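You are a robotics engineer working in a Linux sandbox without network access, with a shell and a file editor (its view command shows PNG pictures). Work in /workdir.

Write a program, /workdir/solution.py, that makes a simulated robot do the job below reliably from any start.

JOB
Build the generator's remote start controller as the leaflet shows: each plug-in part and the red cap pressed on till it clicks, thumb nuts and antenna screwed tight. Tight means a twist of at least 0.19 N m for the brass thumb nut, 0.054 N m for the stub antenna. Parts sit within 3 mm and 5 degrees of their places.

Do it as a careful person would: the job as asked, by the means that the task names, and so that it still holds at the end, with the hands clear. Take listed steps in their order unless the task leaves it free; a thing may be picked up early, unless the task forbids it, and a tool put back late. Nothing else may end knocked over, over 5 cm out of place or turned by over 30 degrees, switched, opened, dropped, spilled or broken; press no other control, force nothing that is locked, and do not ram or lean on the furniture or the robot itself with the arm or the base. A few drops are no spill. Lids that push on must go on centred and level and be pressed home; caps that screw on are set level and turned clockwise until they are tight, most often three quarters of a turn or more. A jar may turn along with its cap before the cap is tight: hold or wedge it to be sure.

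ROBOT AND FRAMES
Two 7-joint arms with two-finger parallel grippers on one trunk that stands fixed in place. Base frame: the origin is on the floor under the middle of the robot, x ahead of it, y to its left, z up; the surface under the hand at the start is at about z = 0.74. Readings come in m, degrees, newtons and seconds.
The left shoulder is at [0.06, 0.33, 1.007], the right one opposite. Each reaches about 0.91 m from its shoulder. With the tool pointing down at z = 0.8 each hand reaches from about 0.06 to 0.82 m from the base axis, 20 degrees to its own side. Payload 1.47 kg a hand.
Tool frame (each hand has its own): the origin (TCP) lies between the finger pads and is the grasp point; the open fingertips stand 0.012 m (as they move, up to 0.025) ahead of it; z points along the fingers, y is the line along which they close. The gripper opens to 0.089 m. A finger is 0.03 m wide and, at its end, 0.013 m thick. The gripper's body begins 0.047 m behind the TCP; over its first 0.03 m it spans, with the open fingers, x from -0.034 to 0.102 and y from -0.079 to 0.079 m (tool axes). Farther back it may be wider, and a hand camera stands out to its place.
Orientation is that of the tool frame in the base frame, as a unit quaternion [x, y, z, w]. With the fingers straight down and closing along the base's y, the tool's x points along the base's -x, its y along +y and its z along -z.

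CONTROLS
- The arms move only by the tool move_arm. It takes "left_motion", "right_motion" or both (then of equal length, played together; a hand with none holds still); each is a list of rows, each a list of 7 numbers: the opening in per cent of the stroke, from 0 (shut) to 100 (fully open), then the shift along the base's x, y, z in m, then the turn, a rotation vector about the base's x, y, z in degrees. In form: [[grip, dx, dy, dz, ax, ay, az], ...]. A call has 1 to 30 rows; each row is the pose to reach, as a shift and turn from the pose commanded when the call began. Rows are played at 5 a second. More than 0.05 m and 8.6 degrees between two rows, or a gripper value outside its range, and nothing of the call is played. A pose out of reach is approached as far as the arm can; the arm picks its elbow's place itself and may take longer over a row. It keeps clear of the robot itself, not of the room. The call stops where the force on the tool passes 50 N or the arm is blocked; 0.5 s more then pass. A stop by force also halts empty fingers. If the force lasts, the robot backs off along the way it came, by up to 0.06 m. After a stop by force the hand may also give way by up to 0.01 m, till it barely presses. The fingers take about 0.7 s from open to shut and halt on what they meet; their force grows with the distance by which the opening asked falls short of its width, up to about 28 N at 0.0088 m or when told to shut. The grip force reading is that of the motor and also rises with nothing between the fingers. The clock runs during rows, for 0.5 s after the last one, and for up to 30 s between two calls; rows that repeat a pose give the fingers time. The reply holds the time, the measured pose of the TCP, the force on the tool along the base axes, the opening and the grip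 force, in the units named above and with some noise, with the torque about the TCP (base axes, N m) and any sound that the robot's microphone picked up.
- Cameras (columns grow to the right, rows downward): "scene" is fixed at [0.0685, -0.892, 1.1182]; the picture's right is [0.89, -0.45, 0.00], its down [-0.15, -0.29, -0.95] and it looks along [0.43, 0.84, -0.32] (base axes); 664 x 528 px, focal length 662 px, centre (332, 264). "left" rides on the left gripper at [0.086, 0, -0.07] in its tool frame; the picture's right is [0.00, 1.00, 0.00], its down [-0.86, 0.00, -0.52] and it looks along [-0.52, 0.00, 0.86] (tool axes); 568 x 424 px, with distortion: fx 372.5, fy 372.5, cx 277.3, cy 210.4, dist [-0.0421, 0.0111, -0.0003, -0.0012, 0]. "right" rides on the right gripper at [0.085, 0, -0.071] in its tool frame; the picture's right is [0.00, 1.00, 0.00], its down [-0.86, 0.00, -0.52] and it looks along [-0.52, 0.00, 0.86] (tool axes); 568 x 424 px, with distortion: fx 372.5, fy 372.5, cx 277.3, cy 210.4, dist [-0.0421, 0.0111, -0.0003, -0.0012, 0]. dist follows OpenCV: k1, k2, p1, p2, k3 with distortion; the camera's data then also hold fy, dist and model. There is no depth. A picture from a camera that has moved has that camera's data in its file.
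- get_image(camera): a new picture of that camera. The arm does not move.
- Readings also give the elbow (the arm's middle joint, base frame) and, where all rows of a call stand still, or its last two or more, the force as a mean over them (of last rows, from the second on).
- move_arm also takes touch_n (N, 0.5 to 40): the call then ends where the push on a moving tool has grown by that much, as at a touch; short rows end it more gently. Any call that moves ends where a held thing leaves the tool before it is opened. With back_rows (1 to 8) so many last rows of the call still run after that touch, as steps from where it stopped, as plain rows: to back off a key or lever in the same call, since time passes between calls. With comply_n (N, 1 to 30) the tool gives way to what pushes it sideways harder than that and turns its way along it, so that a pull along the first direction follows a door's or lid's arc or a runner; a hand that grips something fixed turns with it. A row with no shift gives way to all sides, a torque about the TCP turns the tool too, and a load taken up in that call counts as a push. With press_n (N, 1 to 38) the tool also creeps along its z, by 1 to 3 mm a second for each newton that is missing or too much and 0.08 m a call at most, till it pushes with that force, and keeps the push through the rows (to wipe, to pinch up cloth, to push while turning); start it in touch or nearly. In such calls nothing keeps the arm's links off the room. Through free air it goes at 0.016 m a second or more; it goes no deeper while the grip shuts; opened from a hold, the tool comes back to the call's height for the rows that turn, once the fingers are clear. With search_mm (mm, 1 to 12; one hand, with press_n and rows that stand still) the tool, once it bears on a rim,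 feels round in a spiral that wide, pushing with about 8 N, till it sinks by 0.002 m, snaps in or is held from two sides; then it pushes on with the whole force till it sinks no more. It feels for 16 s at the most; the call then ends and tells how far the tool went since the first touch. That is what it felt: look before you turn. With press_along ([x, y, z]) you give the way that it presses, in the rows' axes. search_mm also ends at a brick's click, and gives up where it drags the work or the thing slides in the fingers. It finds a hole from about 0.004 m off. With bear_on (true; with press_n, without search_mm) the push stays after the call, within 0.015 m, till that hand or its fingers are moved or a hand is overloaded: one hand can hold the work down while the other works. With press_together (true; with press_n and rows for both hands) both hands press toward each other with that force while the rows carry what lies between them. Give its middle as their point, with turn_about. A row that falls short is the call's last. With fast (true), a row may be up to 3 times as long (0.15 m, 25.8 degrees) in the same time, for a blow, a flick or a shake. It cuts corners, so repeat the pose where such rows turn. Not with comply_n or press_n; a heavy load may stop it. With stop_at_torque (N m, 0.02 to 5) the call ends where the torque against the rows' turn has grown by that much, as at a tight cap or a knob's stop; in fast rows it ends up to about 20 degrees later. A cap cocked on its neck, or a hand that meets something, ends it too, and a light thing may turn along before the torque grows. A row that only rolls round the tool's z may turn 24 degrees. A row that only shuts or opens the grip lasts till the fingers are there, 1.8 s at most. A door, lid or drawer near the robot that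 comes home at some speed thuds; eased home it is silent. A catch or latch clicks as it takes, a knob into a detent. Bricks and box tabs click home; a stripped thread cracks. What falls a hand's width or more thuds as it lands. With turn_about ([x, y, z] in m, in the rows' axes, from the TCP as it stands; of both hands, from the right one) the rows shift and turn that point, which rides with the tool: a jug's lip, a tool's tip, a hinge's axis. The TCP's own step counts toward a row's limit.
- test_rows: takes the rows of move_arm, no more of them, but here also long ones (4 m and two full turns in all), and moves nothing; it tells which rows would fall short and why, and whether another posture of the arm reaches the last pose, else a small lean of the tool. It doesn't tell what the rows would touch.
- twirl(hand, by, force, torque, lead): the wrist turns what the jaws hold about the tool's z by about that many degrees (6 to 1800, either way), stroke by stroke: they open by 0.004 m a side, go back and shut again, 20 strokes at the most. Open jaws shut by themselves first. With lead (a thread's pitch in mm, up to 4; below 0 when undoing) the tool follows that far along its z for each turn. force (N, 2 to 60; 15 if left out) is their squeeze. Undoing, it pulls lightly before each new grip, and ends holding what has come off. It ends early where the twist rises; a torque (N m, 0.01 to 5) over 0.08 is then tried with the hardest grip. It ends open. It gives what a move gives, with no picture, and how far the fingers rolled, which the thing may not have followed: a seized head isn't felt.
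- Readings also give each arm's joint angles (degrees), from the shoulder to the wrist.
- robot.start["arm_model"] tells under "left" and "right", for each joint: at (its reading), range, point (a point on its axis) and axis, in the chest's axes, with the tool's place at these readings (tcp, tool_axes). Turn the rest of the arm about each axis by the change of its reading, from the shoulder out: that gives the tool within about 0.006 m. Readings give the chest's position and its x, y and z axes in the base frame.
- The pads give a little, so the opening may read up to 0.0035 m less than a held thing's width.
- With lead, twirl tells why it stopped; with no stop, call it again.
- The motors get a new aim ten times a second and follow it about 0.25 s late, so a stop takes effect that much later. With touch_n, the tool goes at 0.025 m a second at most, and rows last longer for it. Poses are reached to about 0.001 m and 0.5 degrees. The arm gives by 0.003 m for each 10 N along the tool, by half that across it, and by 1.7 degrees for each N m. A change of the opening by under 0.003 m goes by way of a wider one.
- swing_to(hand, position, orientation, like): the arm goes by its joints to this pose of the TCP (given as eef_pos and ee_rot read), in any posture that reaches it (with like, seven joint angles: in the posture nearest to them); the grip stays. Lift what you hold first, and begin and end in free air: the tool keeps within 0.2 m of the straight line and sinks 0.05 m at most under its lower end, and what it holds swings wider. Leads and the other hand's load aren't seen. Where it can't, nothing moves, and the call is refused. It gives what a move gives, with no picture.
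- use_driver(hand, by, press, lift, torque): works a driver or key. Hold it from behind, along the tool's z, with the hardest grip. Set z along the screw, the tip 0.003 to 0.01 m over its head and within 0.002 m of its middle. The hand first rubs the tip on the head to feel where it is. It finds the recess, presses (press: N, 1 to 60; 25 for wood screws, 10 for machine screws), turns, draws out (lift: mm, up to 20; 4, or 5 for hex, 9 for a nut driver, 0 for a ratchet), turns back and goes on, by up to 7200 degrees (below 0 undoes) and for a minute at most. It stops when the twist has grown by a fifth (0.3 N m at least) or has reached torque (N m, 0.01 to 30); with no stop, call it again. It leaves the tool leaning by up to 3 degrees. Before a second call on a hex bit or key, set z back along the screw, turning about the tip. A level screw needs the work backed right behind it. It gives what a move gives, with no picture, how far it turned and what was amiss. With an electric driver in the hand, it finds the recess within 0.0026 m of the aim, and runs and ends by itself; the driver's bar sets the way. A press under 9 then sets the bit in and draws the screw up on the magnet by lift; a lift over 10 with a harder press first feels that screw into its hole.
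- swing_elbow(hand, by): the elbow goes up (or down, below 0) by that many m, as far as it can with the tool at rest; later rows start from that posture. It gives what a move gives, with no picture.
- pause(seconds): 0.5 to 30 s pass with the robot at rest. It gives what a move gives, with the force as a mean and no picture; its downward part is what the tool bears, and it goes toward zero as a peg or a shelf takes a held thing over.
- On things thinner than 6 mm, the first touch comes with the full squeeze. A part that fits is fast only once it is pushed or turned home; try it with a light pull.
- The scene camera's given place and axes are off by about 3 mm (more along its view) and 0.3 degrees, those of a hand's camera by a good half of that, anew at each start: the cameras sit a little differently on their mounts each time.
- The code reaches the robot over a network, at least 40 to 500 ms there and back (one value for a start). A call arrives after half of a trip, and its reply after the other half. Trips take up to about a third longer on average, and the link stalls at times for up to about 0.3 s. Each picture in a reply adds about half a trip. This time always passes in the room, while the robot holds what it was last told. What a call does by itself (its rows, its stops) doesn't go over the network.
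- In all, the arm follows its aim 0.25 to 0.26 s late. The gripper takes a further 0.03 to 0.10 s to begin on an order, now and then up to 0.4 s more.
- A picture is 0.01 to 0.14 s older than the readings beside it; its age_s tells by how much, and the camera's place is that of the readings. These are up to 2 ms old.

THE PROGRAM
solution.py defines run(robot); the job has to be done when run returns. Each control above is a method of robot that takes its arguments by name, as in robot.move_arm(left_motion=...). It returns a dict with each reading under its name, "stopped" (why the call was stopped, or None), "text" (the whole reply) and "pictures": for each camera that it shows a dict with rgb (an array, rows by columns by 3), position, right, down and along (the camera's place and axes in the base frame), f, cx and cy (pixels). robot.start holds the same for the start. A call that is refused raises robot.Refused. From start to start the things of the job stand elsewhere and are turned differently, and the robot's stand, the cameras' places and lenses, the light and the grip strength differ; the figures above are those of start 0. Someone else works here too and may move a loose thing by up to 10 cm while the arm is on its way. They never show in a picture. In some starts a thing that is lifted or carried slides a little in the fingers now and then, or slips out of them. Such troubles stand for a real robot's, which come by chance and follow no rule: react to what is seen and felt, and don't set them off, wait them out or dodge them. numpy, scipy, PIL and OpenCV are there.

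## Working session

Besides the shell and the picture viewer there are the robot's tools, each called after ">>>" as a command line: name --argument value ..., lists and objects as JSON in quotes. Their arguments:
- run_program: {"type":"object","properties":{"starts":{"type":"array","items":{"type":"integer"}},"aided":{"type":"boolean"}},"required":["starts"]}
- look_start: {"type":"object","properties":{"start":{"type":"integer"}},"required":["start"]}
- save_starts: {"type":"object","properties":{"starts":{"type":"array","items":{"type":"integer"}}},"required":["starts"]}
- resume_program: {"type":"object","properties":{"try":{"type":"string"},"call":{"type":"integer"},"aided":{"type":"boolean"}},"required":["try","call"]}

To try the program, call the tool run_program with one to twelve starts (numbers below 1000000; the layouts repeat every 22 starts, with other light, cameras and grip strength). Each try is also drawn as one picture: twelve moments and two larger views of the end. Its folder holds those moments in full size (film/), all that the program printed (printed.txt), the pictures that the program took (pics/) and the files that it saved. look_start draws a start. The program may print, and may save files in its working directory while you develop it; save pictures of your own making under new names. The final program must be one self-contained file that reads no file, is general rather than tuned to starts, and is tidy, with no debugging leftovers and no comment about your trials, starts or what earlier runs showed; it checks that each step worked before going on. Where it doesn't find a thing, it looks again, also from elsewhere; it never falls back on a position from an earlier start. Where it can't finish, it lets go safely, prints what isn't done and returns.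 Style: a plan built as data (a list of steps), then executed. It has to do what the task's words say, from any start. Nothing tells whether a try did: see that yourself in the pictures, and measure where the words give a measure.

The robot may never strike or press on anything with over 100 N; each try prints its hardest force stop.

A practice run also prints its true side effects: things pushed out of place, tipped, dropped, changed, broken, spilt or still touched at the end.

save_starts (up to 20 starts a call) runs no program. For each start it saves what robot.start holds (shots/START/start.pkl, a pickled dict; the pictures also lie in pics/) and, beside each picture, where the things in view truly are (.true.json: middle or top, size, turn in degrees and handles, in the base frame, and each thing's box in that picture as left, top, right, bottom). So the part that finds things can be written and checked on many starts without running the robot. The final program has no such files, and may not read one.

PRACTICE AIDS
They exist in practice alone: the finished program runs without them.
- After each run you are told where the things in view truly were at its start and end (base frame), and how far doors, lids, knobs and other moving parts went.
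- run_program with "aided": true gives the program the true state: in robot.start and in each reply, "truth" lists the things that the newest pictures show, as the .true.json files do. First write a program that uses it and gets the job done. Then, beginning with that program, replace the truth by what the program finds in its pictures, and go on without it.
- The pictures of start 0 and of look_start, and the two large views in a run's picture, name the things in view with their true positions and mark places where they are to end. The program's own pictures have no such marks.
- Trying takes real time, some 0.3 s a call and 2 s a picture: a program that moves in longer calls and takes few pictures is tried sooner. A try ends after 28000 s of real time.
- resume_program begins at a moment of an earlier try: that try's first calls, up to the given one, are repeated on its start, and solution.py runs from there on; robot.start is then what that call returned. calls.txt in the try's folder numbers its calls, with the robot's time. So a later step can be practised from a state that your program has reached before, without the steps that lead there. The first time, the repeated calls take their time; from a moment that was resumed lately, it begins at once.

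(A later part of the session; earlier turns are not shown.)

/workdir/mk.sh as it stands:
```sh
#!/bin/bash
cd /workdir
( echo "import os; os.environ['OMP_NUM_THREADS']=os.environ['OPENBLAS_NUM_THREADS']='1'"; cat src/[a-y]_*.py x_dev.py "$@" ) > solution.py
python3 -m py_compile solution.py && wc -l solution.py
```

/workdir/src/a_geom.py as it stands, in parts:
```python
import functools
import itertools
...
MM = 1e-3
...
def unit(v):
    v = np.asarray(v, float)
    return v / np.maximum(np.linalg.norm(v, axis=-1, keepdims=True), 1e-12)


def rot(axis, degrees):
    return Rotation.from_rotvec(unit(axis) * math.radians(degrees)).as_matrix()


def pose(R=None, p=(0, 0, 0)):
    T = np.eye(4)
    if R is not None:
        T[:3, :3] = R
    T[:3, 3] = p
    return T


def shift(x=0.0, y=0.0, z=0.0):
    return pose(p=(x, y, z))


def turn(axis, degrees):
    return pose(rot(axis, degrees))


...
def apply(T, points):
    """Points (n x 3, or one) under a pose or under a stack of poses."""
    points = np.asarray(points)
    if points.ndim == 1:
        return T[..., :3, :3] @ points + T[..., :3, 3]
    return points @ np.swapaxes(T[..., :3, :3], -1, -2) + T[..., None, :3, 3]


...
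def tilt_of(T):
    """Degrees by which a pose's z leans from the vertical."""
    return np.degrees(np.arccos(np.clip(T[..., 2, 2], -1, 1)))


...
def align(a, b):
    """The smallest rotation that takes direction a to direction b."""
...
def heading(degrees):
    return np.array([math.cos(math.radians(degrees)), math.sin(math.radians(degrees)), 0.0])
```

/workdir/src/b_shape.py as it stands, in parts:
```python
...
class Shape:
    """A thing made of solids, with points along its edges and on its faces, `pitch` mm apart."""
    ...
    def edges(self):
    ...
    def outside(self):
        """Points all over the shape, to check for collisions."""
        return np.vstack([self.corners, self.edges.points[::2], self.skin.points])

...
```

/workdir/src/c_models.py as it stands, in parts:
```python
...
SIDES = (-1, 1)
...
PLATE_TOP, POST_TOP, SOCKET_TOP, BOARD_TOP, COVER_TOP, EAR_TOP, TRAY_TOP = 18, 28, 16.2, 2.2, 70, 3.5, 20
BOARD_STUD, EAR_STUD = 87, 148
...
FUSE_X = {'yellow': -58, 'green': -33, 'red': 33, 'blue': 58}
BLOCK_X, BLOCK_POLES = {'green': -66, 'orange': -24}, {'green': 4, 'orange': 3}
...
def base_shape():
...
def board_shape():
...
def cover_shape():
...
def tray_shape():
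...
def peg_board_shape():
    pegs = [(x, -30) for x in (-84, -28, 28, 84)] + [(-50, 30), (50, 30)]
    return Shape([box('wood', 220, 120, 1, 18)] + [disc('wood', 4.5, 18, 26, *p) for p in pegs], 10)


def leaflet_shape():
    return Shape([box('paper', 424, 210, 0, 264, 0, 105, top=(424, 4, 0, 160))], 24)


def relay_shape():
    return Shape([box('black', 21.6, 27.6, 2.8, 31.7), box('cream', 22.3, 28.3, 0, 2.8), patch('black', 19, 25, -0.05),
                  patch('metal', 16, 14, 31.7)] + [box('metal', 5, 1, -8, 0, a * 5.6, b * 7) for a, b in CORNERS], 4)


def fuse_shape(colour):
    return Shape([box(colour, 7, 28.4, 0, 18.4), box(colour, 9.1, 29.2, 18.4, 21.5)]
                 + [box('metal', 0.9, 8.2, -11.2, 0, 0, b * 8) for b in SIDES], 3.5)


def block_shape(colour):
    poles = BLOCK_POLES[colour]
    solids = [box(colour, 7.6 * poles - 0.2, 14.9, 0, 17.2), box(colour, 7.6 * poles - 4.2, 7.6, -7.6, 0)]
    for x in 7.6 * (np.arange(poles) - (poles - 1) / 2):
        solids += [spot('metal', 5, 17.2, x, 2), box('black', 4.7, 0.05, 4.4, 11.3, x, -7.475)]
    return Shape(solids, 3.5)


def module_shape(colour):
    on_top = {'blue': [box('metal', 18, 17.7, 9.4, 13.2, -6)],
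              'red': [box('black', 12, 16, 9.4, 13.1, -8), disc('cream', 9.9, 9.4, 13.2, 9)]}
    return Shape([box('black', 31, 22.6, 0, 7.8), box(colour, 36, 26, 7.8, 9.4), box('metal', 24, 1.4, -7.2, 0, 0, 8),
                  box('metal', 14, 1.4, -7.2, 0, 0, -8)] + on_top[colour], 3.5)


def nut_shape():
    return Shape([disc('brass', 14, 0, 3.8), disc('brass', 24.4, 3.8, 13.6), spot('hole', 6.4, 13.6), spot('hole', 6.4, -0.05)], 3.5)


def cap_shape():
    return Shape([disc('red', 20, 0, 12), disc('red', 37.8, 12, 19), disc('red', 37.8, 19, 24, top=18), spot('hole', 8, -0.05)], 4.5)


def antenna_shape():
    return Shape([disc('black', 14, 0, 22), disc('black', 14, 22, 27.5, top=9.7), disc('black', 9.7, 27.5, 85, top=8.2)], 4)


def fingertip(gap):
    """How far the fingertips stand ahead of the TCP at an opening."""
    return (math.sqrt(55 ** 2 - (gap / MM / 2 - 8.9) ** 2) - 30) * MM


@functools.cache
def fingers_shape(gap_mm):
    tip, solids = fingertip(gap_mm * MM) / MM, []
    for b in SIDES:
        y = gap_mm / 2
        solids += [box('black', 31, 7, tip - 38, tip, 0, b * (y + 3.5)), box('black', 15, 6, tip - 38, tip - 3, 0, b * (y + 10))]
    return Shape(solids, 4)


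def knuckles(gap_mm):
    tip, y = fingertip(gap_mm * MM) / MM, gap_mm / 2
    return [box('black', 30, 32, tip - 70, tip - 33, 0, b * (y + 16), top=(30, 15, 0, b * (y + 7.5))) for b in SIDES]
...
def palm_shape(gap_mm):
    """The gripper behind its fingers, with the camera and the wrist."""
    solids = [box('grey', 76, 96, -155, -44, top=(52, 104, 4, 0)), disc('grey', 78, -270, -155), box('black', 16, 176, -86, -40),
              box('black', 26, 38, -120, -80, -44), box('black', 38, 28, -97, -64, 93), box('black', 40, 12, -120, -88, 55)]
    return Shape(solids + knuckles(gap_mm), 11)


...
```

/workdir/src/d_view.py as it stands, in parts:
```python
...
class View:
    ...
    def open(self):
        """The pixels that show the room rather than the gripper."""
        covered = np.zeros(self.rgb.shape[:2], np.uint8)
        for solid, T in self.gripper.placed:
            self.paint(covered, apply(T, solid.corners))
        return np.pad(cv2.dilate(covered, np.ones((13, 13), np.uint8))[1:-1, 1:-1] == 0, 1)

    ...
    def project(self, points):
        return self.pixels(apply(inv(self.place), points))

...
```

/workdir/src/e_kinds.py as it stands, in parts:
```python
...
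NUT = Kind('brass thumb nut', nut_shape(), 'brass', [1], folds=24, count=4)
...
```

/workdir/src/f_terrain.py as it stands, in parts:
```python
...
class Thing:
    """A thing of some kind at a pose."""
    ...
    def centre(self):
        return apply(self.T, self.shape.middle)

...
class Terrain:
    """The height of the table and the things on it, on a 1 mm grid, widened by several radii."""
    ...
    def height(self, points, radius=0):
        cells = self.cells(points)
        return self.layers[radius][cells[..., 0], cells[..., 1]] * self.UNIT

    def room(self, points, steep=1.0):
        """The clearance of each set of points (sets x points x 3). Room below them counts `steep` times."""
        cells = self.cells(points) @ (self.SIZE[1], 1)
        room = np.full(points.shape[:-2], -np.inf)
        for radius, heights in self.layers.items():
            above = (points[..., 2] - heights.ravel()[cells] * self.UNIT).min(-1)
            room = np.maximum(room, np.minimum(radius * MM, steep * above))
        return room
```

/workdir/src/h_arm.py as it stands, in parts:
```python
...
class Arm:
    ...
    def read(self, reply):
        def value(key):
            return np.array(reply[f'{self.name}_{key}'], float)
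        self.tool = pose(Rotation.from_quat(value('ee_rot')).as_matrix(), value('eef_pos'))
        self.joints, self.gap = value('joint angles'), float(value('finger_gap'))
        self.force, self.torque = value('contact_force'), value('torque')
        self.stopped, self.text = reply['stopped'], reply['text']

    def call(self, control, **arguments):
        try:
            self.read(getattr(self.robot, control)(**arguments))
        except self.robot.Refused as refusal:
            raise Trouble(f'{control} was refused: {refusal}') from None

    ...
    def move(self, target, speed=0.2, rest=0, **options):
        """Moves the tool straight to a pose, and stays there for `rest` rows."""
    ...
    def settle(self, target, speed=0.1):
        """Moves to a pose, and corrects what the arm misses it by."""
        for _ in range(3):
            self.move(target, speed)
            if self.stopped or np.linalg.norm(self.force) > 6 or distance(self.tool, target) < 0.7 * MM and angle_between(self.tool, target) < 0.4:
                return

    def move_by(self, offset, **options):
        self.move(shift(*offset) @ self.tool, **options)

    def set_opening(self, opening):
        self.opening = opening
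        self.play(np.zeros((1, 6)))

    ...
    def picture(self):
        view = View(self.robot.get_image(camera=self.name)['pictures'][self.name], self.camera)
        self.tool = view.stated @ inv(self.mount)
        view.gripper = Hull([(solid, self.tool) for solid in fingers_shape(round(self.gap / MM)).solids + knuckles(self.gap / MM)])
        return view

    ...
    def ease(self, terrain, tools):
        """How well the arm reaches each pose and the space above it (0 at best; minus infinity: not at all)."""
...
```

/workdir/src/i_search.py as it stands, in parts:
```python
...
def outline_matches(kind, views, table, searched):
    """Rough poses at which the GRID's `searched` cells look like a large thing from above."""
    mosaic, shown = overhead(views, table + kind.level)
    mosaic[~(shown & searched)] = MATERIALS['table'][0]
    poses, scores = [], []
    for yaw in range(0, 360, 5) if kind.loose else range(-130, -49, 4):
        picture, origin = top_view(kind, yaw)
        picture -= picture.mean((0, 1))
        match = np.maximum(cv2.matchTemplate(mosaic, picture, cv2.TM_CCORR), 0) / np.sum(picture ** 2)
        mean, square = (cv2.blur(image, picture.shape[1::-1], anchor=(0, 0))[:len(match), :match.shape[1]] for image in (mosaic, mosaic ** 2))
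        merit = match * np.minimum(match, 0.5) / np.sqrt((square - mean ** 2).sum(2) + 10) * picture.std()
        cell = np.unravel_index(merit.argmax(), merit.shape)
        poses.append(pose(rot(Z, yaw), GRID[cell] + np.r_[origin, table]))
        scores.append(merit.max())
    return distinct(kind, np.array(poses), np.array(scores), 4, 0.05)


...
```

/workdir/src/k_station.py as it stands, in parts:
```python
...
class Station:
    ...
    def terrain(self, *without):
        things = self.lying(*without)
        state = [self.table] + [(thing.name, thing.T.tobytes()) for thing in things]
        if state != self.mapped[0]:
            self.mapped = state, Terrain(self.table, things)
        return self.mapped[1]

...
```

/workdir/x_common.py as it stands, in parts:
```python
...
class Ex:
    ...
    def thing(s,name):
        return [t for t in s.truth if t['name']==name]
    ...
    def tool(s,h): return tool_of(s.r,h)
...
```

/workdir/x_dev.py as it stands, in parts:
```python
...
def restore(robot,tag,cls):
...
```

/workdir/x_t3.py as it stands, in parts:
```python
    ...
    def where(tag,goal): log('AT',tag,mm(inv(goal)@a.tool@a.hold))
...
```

View /workdir/v/a.jpg

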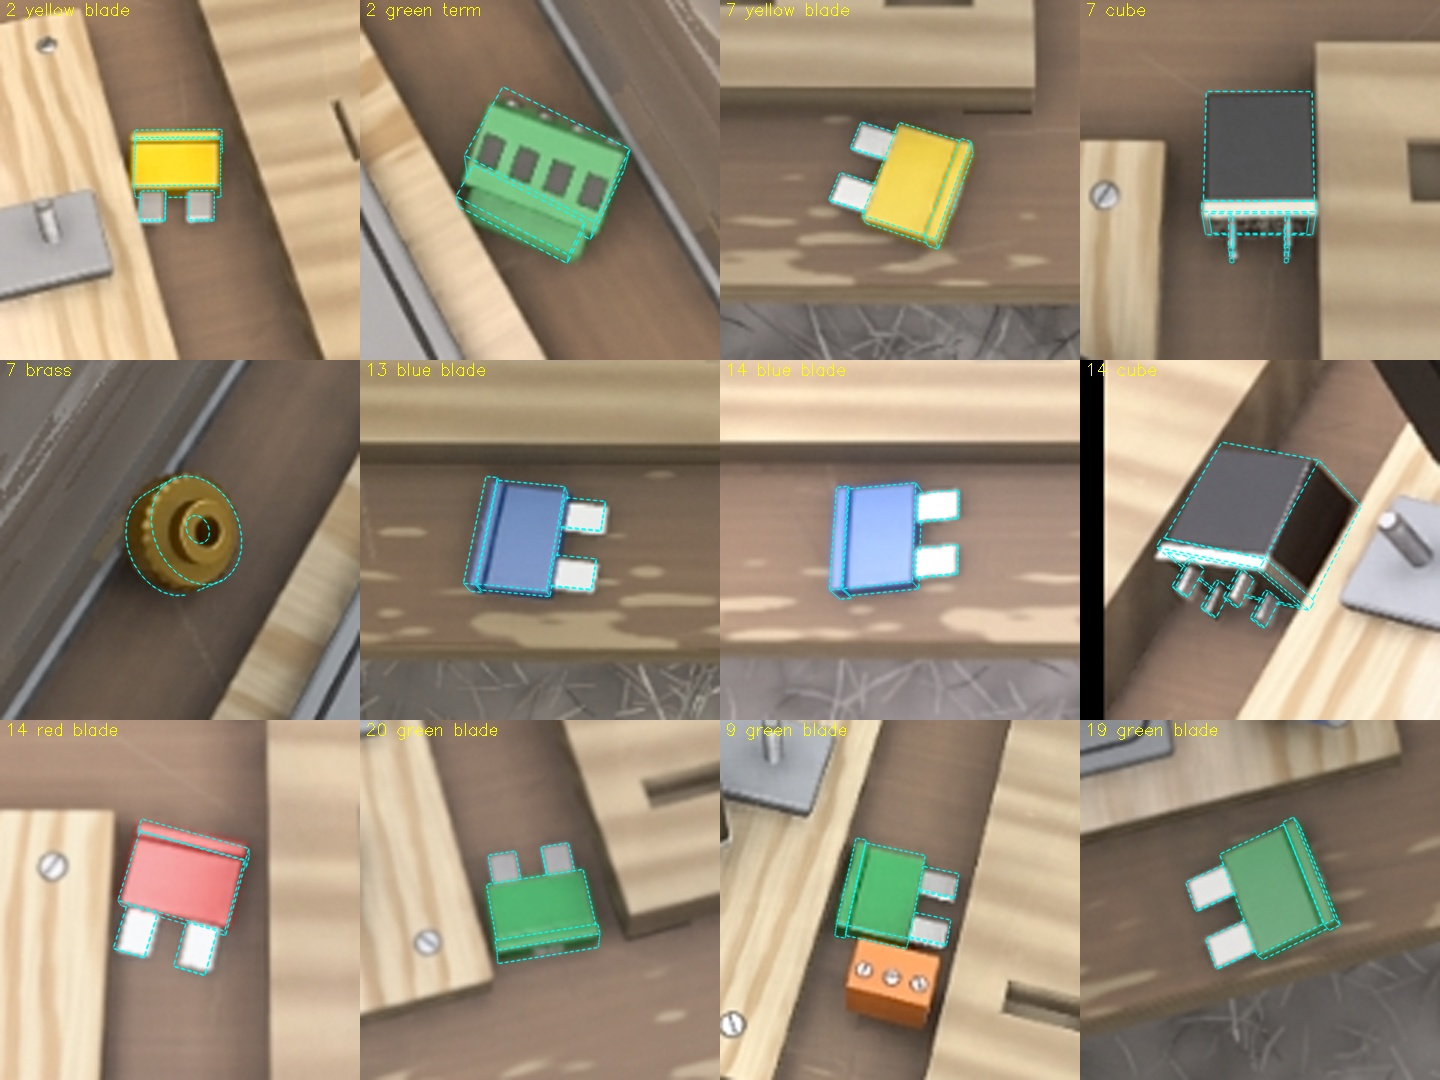

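```bash
cd /workdir && cat > x_t4.py <<'E'
def run(robot):
    spy,S=restore(robot,'nut3',Hands)
    base,board=S.things[:2]; a=S.left; nut=max([t for t in S.things if t.kind is NUT],key=lambda t:t.centre[2])
    goal=base.T@shift(-BOARD_STUD*MM,0,(POST_TOP+BOARD_TOP)*MM)
    R=base.T[:3,:3]@rot(X,180); a.move_by(0.01*Z); a.move(pose(R,a.tool[:3,3]))
    def over(yaw=0): return pose(rot(Z,yaw)@R,np.r_[goal[:2,3],goal[2,3]+0.006+fingertip(0.025)])
    a.set_opening(0.030); a.settle(shift(z=0.015)@over())
    def look(tag):
        a.set_opening(0.030); a.settle(over()); v=a.picture(); c=view_c=v.project(goal[:3,3]+0.012*Z).astype(int)
        cv2.imwrite(f'o_{tag}.jpg',cv2.resize(v.rgb[c[1]-50:c[1]+50,c[0]-50:c[0]+50,::-1],None,fx=3,fy=3,interpolation=cv2.INTER_CUBIC)[::-1,::-1])
    look('a')
    for tq in (0.24,0.3,0.36,0.45,0.6,0.8):
        a.move(over(15)); a.call('twirl',hand='left',by=30,force=15,torque=tq); a.set_opening(0.03)
    look('b')
    for tq in (0.15,0.25,0.35):
        a.move(over(-15)); a.call('twirl',hand='left',by=-30,force=40,torque=tq); a.set_opening(0.03)
    a.move_by(0.04*Z)
E
./mk.sh x_t4.py
```

```text
1514 solution.py
```

>>> resume_program --try "017_start3" --call 152

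```text
start 3: the program ran to its end; ended at 484 s after 43 calls; force stops 0; side effects: none; picture: runs/018_start3/film.png
truly, at the start (base frame, m): circuit board middle [0.511, 0.363, 0.755], turned -88.0 degrees; clear cover middle [0.777, 0.017, 0.785], turned -92.0 degrees; cube relay middle [0.457, -0.127, 0.772], turned -153.0 degrees; cube relay middle [0.419, -0.451, 0.76], turned 60.0 degrees; cube relay middle [0.55, -0.467, 0.76], turned 74.0 degrees; cube relay middle [0.666, -0.076, 0.751], turned 53.0 degrees; yellow blade fuse middle [0.701, -0.242, 0.744], turned 6.0 degrees; green blade fuse middle [0.651, -0.027, 0.753], turned -180.0 degrees; red blade fuse middle [0.428, -0.368, 0.744], turned -121.0 degrees; blue blade fuse middle [0.798, -0.32, 0.744], turned 150.0 degrees; green terminal block middle [0.595, -0.198, 0.753], turned 113.0 degrees; orange terminal block middle [0.699, -0.152, 0.751], turned -45.0 degrees; blue wireless module middle [0.683, -0.487, 0.75], turned -104.0 degrees; red timer module middle [0.7, -0.377, 0.752], turned 66.0 degrees; stub antenna middle [0.731, 0.386, 0.8], turned -80.0 degrees; red mushroom cap middle [0.58, 0.146, 0.764], turned 18.0 degrees
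truly, at the end (base frame, m): circuit board middle [0.545, 0.0, 0.783], turned -90.0 degrees; clear cover middle [0.777, 0.017, 0.785], turned -92.0 degrees; cube relay middle [0.457, -0.127, 0.772], turned -153.0 degrees; cube relay middle [0.419, -0.451, 0.76], turned 60.0 degrees; cube relay middle [0.55, -0.467, 0.76], turned 74.0 degrees; cube relay middle [0.666, -0.076, 0.751], turned 53.0 degrees; yellow blade fuse middle [0.701, -0.242, 0.744], turned 6.0 degrees; green blade fuse middle [0.651, -0.027, 0.753], turned -180.0 degrees; red blade fuse middle [0.428, -0.368, 0.744], turned -121.0 degrees; blue blade fuse middle [0.798, -0.32, 0.744], turned 150.0 degrees; green terminal block middle [0.595, -0.198, 0.753], turned 113.0 degrees; orange terminal block middle [0.699, -0.152, 0.751], turned -45.0 degrees; blue wireless module middle [0.683, -0.487, 0.75], turned -104.0 degrees; red timer module middle [0.7, -0.377, 0.752], turned 66.0 degrees; stub antenna middle [0.731, 0.386, 0.8], turned -80.0 degrees; red mushroom cap middle [0.58, 0.146, 0.764], turned 18.0 degrees
```

```bash
cd /workdir && d=$(ls -d runs/*_start3 | tail -1); grep twirl $d/log.txt | sed 's/p \[.*g [0-9.]* [0-9.]*//' | cut -c1-250
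```

```text
166 twirl l 396.0 {'by': 30, 'force': 15, 'torque': 0.24}  fingers rolled: 30.0 strokes: 2
169 twirl l 410.3 {'by': 30, 'force': 15, 'torque': 0.3}  fingers rolled: 2.0 strokes: 2 stopped: the twist at the wrist rose to the torque asked for
172 twirl l 418.4 {'by': 30, 'force': 15, 'torque': 0.36}  fingers rolled: 30.0 strokes: 1
175 twirl l 426.9 {'by': 30, 'force': 15, 'torque': 0.45}  fingers rolled: 30.0 strokes: 1
178 twirl l 434.8 {'by': 30, 'force': 15, 'torque': 0.6}  fingers rolled: 30.0 strokes: 1
181 twirl l 442.9 {'by': 30, 'force': 15, 'torque': 0.8}  fingers rolled: 30.0 strokes: 1
187 twirl l 459.2 {'by': -30, 'force': 40, 'torque': 0.15}  fingers rolled: 0.0 strokes: 2 stopped: the twist at the wrist rose to the torque asked for
190 twirl l 473.4 {'by': -30, 'force': 40, 'torque': 0.25}  fingers rolled: -1.0 strokes: 2 stopped: the twist at the wrist rose to the torque asked for
193 twirl l 481.6 {'by': -30, 'force': 40, 'torque': 0.35}  fingers rolled: -30.0 strokes: 1
```

```bash
cd /workdir && cat > src/e_kinds.py <<'E'

# ---------------------------------------------------------------- kinds of things

class Kind:
    """A kind of thing.

    key: the material it is spotted by; folds: in how many turns about z it looks the same; level: the height at
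    which a large thing is sought; handle: the solid to hold it by, with the fingers above `floor`."""

    def __init__(self, name, shape, key, folds=1, count=1, level=0, handle=None, floor=-1e3):
        self.name, self.shape, self.key, self.count = name, shape, key, count
        self.level, self.handle, self.floor = level * MM, handle, floor * MM
        self.large, self.round = shape.radius > 0.06, folds > 2
        self.symmetries = np.array([turn(Z, 360 * k / folds) for k in range(folds)])

    @functools.cached_property
    def key_point(self):
        """The middle of what shows of the key material."""
        skin = self.shape.skin
        weights = (skin.materials == self.key) * np.maximum(skin.areas[:, 2], 0)
        return weights @ skin.points / weights.sum() if self.large else self.shape.middle

    @functools.cached_property
    def handle_points(self):
        solids = self.shape.bulk if self.handle is None else [self.shape.solids[self.handle]]
        shape = Shape(solids, 4)
        return np.vstack([shape.corners, shape.edges.points[::2], shape.skin.points])

    @functools.cached_property
    def weight_point(self):
        return np.average([s.corners.mean(0) for s in self.shape.bulk], 0, [ConvexHull(s.corners).volume for s in self.shape.bulk])

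    def footing(self, down):
        """How far inside its points of support it has its weight when it lies with `down` downward."""
        points = (self.shape.corners - self.weight_point) @ align(down, -Z).T
        feet = points[points[:, 2] < points[:, 2].min() + 0.1 * MM, :2]
        return (feet @ np.array([heading(a)[:2] for a in range(0, 360, 5)]).T).max(0).min()

    @functools.cached_property
    def rests(self):
        """The orientations in which it stays put on a level surface, the upright one first."""
        downs = ConvexHull(self.shape.corners).equations[:, :3]
        footings, kept = [self.footing(down) for down in downs], []
        for down, footing in sorted(zip(downs, footings), key=lambda pair: -pair[1]):
            down = np.round(down) if np.abs(down).max() > 0.9997 else down
            down = np.array([np.hypot(*down[:2]), 0, down[2]]) if self.round else down
            if footing > 0.3 * MM and all((self.symmetries[:, :3, :3] @ known @ down).max() < 0.98 for known in kept):
                kept.append(down)
        return np.array([pose(align(down, -Z)) for down in sorted(kept, key=lambda down: down[2])])


BASE = Kind('base', base_shape(), 'grey', level=15)
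TRAY = Kind('tray', tray_shape(), 'wood', level=18)
PEG_BOARD = Kind('peg board', peg_board_shape(), 'wood', level=16)
LEAFLET = Kind('leaflet', leaflet_shape(), 'paper')
BOARD = Kind('circuit board', board_shape(), 'pcb', level=9, handle=1, floor=SOCKET_TOP + 1.5)
COVER = Kind('clear cover', cover_shape(), 'yellow', handle=1, floor=COVER_TOP + 2)
FUSES = {c: Kind(f'{c} blade fuse', fuse_shape(c), c, folds=2) for c in FUSE_X}
BLOCKS = {c: Kind(f'{c} terminal block', block_shape(c), c) for c in BLOCK_X}
MODULES = {c: Kind(f'{c} {use} module', module_shape(c), c) for c, use in (('blue', 'wireless'), ('red', 'timer'))}
RELAY = Kind('cube relay', relay_shape(), 'black', folds=2, count=4)
NUT = Kind('brass thumb nut', nut_shape(), 'brass', folds=24, count=4)
CAP = Kind('red mushroom cap', cap_shape(), 'red', folds=24)
ANTENNA = Kind('stub antenna', antenna_shape(), 'black', folds=24, handle=2, floor=30)
PARTS = [*FUSES.values(), *BLOCKS.values(), *MODULES.values(), RELAY, NUT, CAP, ANTENNA]
E
python3 - <<'E'
s=open('/workdir/src/i_search.py').read()
s=s.replace("if kind.loose else range(-130","if kind is BOARD else range(-130")
open('/workdir/src/i_search.py','w').write(s)
s=open('/workdir/src/f_terrain.py').read()
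s=s.replace('''    def room(self, points, steep=1.0):
        """The clearance of each set of points (sets x points x 3). Room below them counts `steep` times."""
        cells = self.cells(points) @ (self.SIZE[1], 1)
        room = np.full(points.shape[:-2], -np.inf)
        for radius, heights in self.layers.items():
            above = (points[..., 2] - heights.ravel()[cells] * self.UNIT).min(-1)
''','''    def room(self, points, steep=1.0, radii=(0, 5, 8, 14, 22)):
        """The clearance of each set of points (sets x points x 3). Room below them counts `steep` times."""
        cells = self.cells(points) @ (self.SIZE[1], 1)
        room = np.full(points.shape[:-2], -np.inf)
        for radius in radii:
            above = (points[..., 2] - self.layers[radius].ravel()[cells] * self.UNIT).min(-1)
''')
open('/workdir/src/f_terrain.py','w').write(s)
E
cat > src/j_grips.py <<'E'

# ---------------------------------------------------------------- ways to hold things

PAD_HALF, PAD_LENGTH = 15 * MM, 36 * MM
STEEPEST = 63
FINE = (1, 2, 3, 5)


def tool_axes(closing, lean):
    """The tool's orientation with the fingers closing along a level line, leaning about it from straight down."""
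    return rot(closing, lean) @ np.array([np.cross(closing, -Z), closing, -Z]).T


def square_ways(thing, most_lean=180):
    """Pairs of the thing's pose and a tool orientation in that frame at which the pads lie flat on it."""
    kind, T = thing.kind, thing.T
    if not kind.round:
        leans = [lean for lean in range(-180, 180, 5) if abs(lean) <= most_lean]
        return [(T, tool_axes(heading(yaw), lean)) for yaw in range(0, 360, 90) for lean in leans]
    T = T @ turn(Z, math.degrees(math.atan2(T[2, 1], T[2, 0])))
    leans = [lean for lean in range(-180, 180, 10) if abs(lean) <= most_lean]
    return [(twin, tool_axes(side * Y, lean)) for twin in T @ kind.symmetries[:12] for side in SIDES for lean in leans]


def rough_ways(thing):
    """The same for pinching it from any side, just to get it out of where it lies."""
    return [(thing.T, thing.T[:3, :3].T @ tool_axes(heading(yaw), lean)) for yaw in range(0, 360, 10) for lean in range(-45, 46, 15)]


@functools.cache
def finger_sweep(width_mm, slack_mm):
    """Points on the fingers as they close from `slack_mm` beside a thing onto it; the first eight are their tips' corners."""
    inner, outer = width_mm / 2, width_mm / 2 + slack_mm + 8
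    points = [(x, y, 0) for x in (-15.5, 15.5) for y in (inner, outer)]
    points += [(x, y, 0) for x in np.linspace(-11, 11, 6) for y in (inner, outer)]
    points += [(x, y, -z) for x in (-15.5, 15.5) for y in (inner, outer) for z in (4, 8, 13, 19, 26, 33)]
    points += [(x, (inner + outer) / 2, -z) for x in (-15.5, 15.5) for z in (0, 8, 19)]
    points += [(x, outer + 5, -z) for x in (-7.5, 0, 7.5) for z in (3, 18, 33)]
    return np.array([(x, side * y, z) for x, y, z in points for side in SIDES]) * MM + fingertip(width_mm * MM) * Z


def hold_on(points, tips):
    """How well a pad covers the points that it presses on, for each place of its tip."""
    x, _, z = np.moveaxis(points[::1 + len(points) // 50] - tips[:, None], 2, 0)
    inside = np.minimum(PAD_HALF - np.abs(x), np.minimum(-z, z + PAD_LENGTH))
    return np.minimum(inside.max(1) / (8 * MM), 1) + np.minimum(np.mean(inside > 0, 1), 0.7)


def grips_on(kind, ways, terrain):
    """Grips that reach down on a thing as far as the terrain lets them, or less far."""
    asides = np.array([0] if kind.large else [-6, 0, 6] if kind.round else range(-18, 19, 3)) * MM
    backs = np.array([0, 1.5, 3, 5, 7, 9, 11, 14, 18]) * MM
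    rows = []
    for way, (T, R) in enumerate(ways):
        up, local = T[2, :3] @ R, kind.handle_points @ R
        low, high = local[:, 1].min(), local[:, 1].max()
        width = round((high - low) / MM)
        if -up[2] < math.cos(math.radians(STEEPEST)) or abs(up[1]) > 0.7 or width > 75:
            continue
        sides = [local[np.abs(local[:, 1] - y) < MM] for y in (low, high)]
        middle = (sides[0].mean(0) + sides[1].mean(0)) / 2
        down, ahead = unit(-up * (1, 0, 1)), fingertip(width * MM) * Z
        tips = [middle[0], (low + high) / 2, middle[2]] + asides[:, None] * np.cross(Y, down)
        fingers = (finger_sweep(width, 1.5) + (tips - ahead)[:, None]) @ R.T
        placed = apply(T, fingers)
        drops = np.minimum((placed[..., 2] - terrain.height(placed, 1)).min(1) - 0.8 * MM,
                           (fingers[..., 2].min(1) - kind.floor) / max(T[2, 2], 0.01))
        tips = (tips[:, None] + (drops[:, None] - backs)[..., None] * down).reshape(-1, 3)
        holds = np.minimum(*(hold_on(side, tips) for side in sides))
        skew = np.linalg.norm((sides[0].mean(0) - sides[1].mean(0))[::2]) / (high - low)
        firmness = holds - skew - np.abs(tips[:, 0] - middle[0]) / (60 * MM)
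        rows += [(T, pose(R, R @ (tips[k] - ahead)), width, firmness[k], way) for k in np.flatnonzero(holds > 0.3)]
    if not rows:
        return None
    return SimpleNamespace(**dict(zip(('starts', 'poses', 'widths', 'firmness', 'ways'), map(np.array, zip(*rows)))))


def rate_tools(arm, terrain, tools, widths, ways, slack_mm, tilt_cost):
    """How good each pose of the tool is, by tilt, room and reach (minus infinity: not possible)."""
    merit = -tilt_cost * (1 - tilt_of(tools) / 180) * 2
    room = np.where(tilt_of(tools) > 180 - STEEPEST, 5 * MM, 0)
    for stage, width in itertools.product(range(3), np.unique(widths)):
        chosen = np.flatnonzero((widths == width) & (room > 0.9 * MM))
        if len(chosen) and stage < 2:
            points = finger_sweep(width, slack_mm)[:None if stage else 8]
            room[chosen] = terrain.room(apply(tools[chosen], points), 3, FINE)
        elif len(chosen):
            room[chosen] = np.minimum(room[chosen], terrain.room(apply(tools[chosen], palm_outline(width)), 1, (3, 8)) * 0.63)
    merit = np.where(room > 0.9 * MM, merit + np.sqrt(np.maximum(room, 0) / (5 * MM)), -np.inf)
    chosen = np.flatnonzero(np.isfinite(merit))
    if arm and len(chosen):
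        _, first, way = np.unique(ways[chosen], return_index=True, return_inverse=True)
        merit[chosen] += arm.ease(terrain, tools[chosen[first]])[way]
    return merit


def rate_taking(arm, terrain, grips, chosen):
    """The merits of the chosen grips where the thing lies, firmness included."""
    tools = grips.starts[chosen] @ grips.poses[chosen]
    return grips.firmness[chosen] + rate_tools(arm, terrain, tools, grips.widths[chosen], grips.ways[chosen], 1.5, 0.5)


def rate_at(arm, terrain, grips, chosen, places, tilt_cost):
    """The merits of the chosen grips with the thing at each of some places (grips x places)."""
    g, p = (index.ravel() for index in np.meshgrid(chosen, np.arange(len(places)), indexing='ij'))
    ways = grips.ways[g] * len(places) + p
    return rate_tools(arm, terrain, places[p] @ grips.poses[g], grips.widths[g], ways, 2, tilt_cost).reshape(-1, len(places))


def best_of(grips, chosen, merits, count):
    """The places in `chosen` of the best grips, two of each way at the most."""
    order, taken = np.argsort(-merits)[:np.isfinite(merits).sum()], collections.Counter()
    kept = []
    for k in order:
        taken[grips.ways[chosen[k]]] += 1
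        if taken[grips.ways[chosen[k]]] <= 2 and len(kept) < count:
            kept.append(k)
    return np.array(kept, int)


def planned_grip(arm, terrain, grips, k, goal, merit):
    """A grip to carry out, with the fingers as far open as the room beside the thing allows."""
    tool, width = grips.starts[k] @ grips.poses[k], grips.widths[k]
    rooms = {slack: terrain.room(apply(tool, finger_sweep(width, slack)), 20, FINE) for slack in (6, 4.5, 3, 2.2, 1.5)}
    slack = max(rooms, key=lambda slack: min(slack * MM, 1.3 * rooms[slack]))
    return SimpleNamespace(arm=arm, start=grips.starts[k], pose=grips.poses[k], width=width * MM, slack=slack * MM,
                           goal=goal, merit=merit, firmness=grips.firmness[k])


def direct_grip(arms, terrain, thing, goals, most_lean):
    """The best grip for taking a thing from where it lies to one of the goals, or None."""
    grips, options = grips_on(thing.kind, square_ways(thing, most_lean), terrain), []
    for arm in arms if grips else ():
        taking = rate_taking(arm, terrain, grips, slice(None))
        chosen = np.argsort(-taking)[:min(np.isfinite(taking).sum(), 6000 // len(goals))]
        if len(chosen):
            merits = taking[chosen, None] + rate_at(arm, terrain, grips, chosen, goals, 1.5)
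            k, goal = np.unravel_index(merits.argmax(), merits.shape)
            if np.isfinite(merits.max()):
                options.append(planned_grip(arm, terrain, grips, chosen[k], goals[goal], merits.max()))
    return max(options, key=lambda grip: grip.merit, default=None)


def laid_down(kind, T):
    """A thing in T's orientation, lying on the plane z = 0 with its middle over the origin."""
    T = pose(T[:3, :3])
    return shift(*-apply(T, kind.shape.middle)[:2], -apply(T, kind.shape.corners)[:, 2].min()) @ T


@functools.cache
def bare_floor():
    return Terrain(0.0, [])


@functools.cache
def stages_of(kind):
    """The ways to leave a kind of part lying, each with its worth and with the grips that stand it up from there."""
    stages = []
    for rest in kind.rests:
        T, tilt = laid_down(kind, rest), tilt_of(rest)
        if tilt < 1 and kind.footing(-Z) > 3 * MM:
            stages.append(SimpleNamespace(T=T, worth=2.0, onward=None))
        elif 70 < tilt < 100:
            grips = grips_on(kind, square_ways(Thing(kind, T), 55), bare_floor())
            every = np.arange(len(grips.ways))
            merits = rate_taking(None, bare_floor(), grips, every) - 0.02 * np.abs(180 - tilt_of(grips.poses) - 40)
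            stages.append(SimpleNamespace(T=T, worth=-1.0, onward=grips, chosen=best_of(grips, every, merits, 12)))
    return stages


def staging_grip(arms, terrain, thing, spots, rough):
    """The best grip for laying a part on one of the free spots so that it is better to take from there, or None."""
    kind, options = thing.kind, []
    grips = grips_on(kind, rough_ways(thing) if rough else square_ways(thing), terrain)
    as_it_lies = SimpleNamespace(T=laid_down(kind, thing.T), worth=-1.5, onward=None)
    stages = [as_it_lies] if rough else stages_of(kind)
    yaws = np.array([turn(Z, yaw) for yaw in range(0, 360, 20)])
    for arm in arms if grips else ():
        taking = rate_taking(arm, terrain, grips, slice(None))
        usable = np.flatnonzero(np.isfinite(taking))
        for stage, twin in itertools.product(stages, kind.symmetries[:1 if rough else None:12 if kind.round else 1]):
            first = best_of(grips, usable, taking[usable] + rate_at(None, bare_floor(), grips, usable, stage.T[None] @ twin, 0.5)[:, 0], 10)
            for spot, worth in spots[arm] if len(first) else ():
                places = shift(*spot) @ yaws
                merits = taking[usable[first], None] + rate_at(arm, terrain, grips, usable[first], places @ stage.T @ twin, 0.5)
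                if stage.onward:
                    onward = rate_at(arm, terrain, stage.onward, stage.chosen, places @ stage.onward.starts[0], 0.5)
                    merits = merits + (onward + stage.onward.firmness[stage.chosen, None]).max(0)
                k, place = np.unravel_index(merits.argmax(), merits.shape)
                if np.isfinite(merits.max()):
                    goal = shift(*spot) @ yaws[place] @ stage.T @ twin
                    options.append(planned_grip(arm, terrain, grips, usable[first[k]], goal, merits.max() + stage.worth + worth))
    return max(options, key=lambda grip: grip.merit, default=None)
E
python3 - <<'E'
s=open('/workdir/src/a_geom.py').read()
s=s.replace("import functools","import collections\nimport functools")
open('/workdir/src/a_geom.py','w').write(s)
s=open('/workdir/src/c_models.py').read()
s=s.replace('''@functools.cache
def gripper_outline(gap_mm):
    return np.vstack([fingers_shape(gap_mm).outside[::4], palm_shape(gap_mm).outside[::2]])''','''@functools.cache
def palm_outline(gap_mm):
    """Points on the front of the gripper's body, about 10 mm apart."""
    points = palm_shape(10 * math.ceil(gap_mm / 10)).outside
    points = points[points[:, 2] > -0.13]
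    return points[np.unique(np.round(points / (14 * MM)), axis=0, return_index=True)[1]]


@functools.cache
def gripper_outline(gap_mm):
    return np.vstack([fingers_shape(gap_mm).outside[::4], palm_shape(10 * math.ceil(gap_mm / 10)).outside[::2]])''')
open('/workdir/src/c_models.py','w').write(s)
E
cat > t7.py <<'E'
exec(open('dev.py').read())
print(len(palm_outline(30)),len(finger_sweep(30,2)))
for k in [FUSES['red'],*BLOCKS.values(),*MODULES.values(),RELAY,NUT,CAP,ANTENNA]:
    t0=time.time()
    print(k.name,len(k.handle_points),[f'{tilt_of(r):.0f}{"xy"[int(abs(r[2,1])>abs(r[2,0]))]}:{k.footing(-r[2,:3])*1e3:.1f}' for r in k.rests],[(round(tilt_of(s.T)),s.onward and s.onward.firmness[s.chosen].round(1)[:3]) for s in stages_of(k)],round(time.time()-t0,1))
E
python3 t7.py
```

```text
323 110
red blade fuse 333 ['0x:0.5', '87x:8.1', '90y:-7.8', '180x:4.5'] [(87, array([0.6, 0.7, 0.6])), (90, array([1.6, 1.6, 1.6]))] 0.3
green terminal block 304 ['0x:3.8', '90y:6.6', '90y:6.6', '90x:6.6', '90x:6.6', '180x:7.5'] [(0, None), (90, array([1.3, 1.2, 1.3])), (90, array([1.2, 1.2, 1.2])), (90, array([1.5, 1.5, 1.5])), (90, array([1.5, 1.5, 1.5]))] 0.2
orange terminal block 252 ['0x:3.8', '90y:6.7', '90y:6.7', '90x:6.7', '90x:6.7', '180x:7.5'] [(0, None), (90, array([1.2, 1.2, 1.2])), (90, array([1.2, 1.2, 1.2])), (90, array([1.4, 1.4, 1.4])), (90, array([1.4, 1.4, 1.4]))] 0.2
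blue wireless module 502 ['0x:8.6', '39x:1.6', '39x:0.3', '64x:1.5', '64x:2.3', '78y:2.9', '78y:2.9', '180x:3.8'] [(0, None), (78, array([1.6, 1.6, 1.5])), (78, array([1.5, 1.5, 1.5]))] 0.3
red timer module 554 ['0x:8.6', '39x:1.2', '39x:0.6', '64x:1.9', '64x:2.2', '78y:2.8', '78y:2.7', '180x:-4.4'] [(0, None), (78, array([1.6, 1.6, 1.5])), (78, array([1.5, 1.5, 1.5]))] 0.2
cube relay 538 ['0x:7.5', '90x:-12.8', '90y:-12.8', '180x:10.8'] [(0, None), (90, array([1.2, 1.2, 1.3])), (90, array([1.5, 1.5, 1.5]))] 0.2
brass thumb nut 383 ['0x:7.0', '90x:-0.0', '180x:12.2'] [(0, None), (90, array([1.6, 1.5, 1.6]))] 0.1
red mushroom cap 687 ['0x:10.0', '54x:0.0', '90x:0.0', '180x:9.0'] [(0, None), (90, array([1.7, 1.7, 1.6]))] 0.1
stub antenna 313 ['0x:7.0', '93x:0.0', '180x:4.0'] [(0, None), (93, array([0.2, 0.1, 0.3]))] 0.1
```

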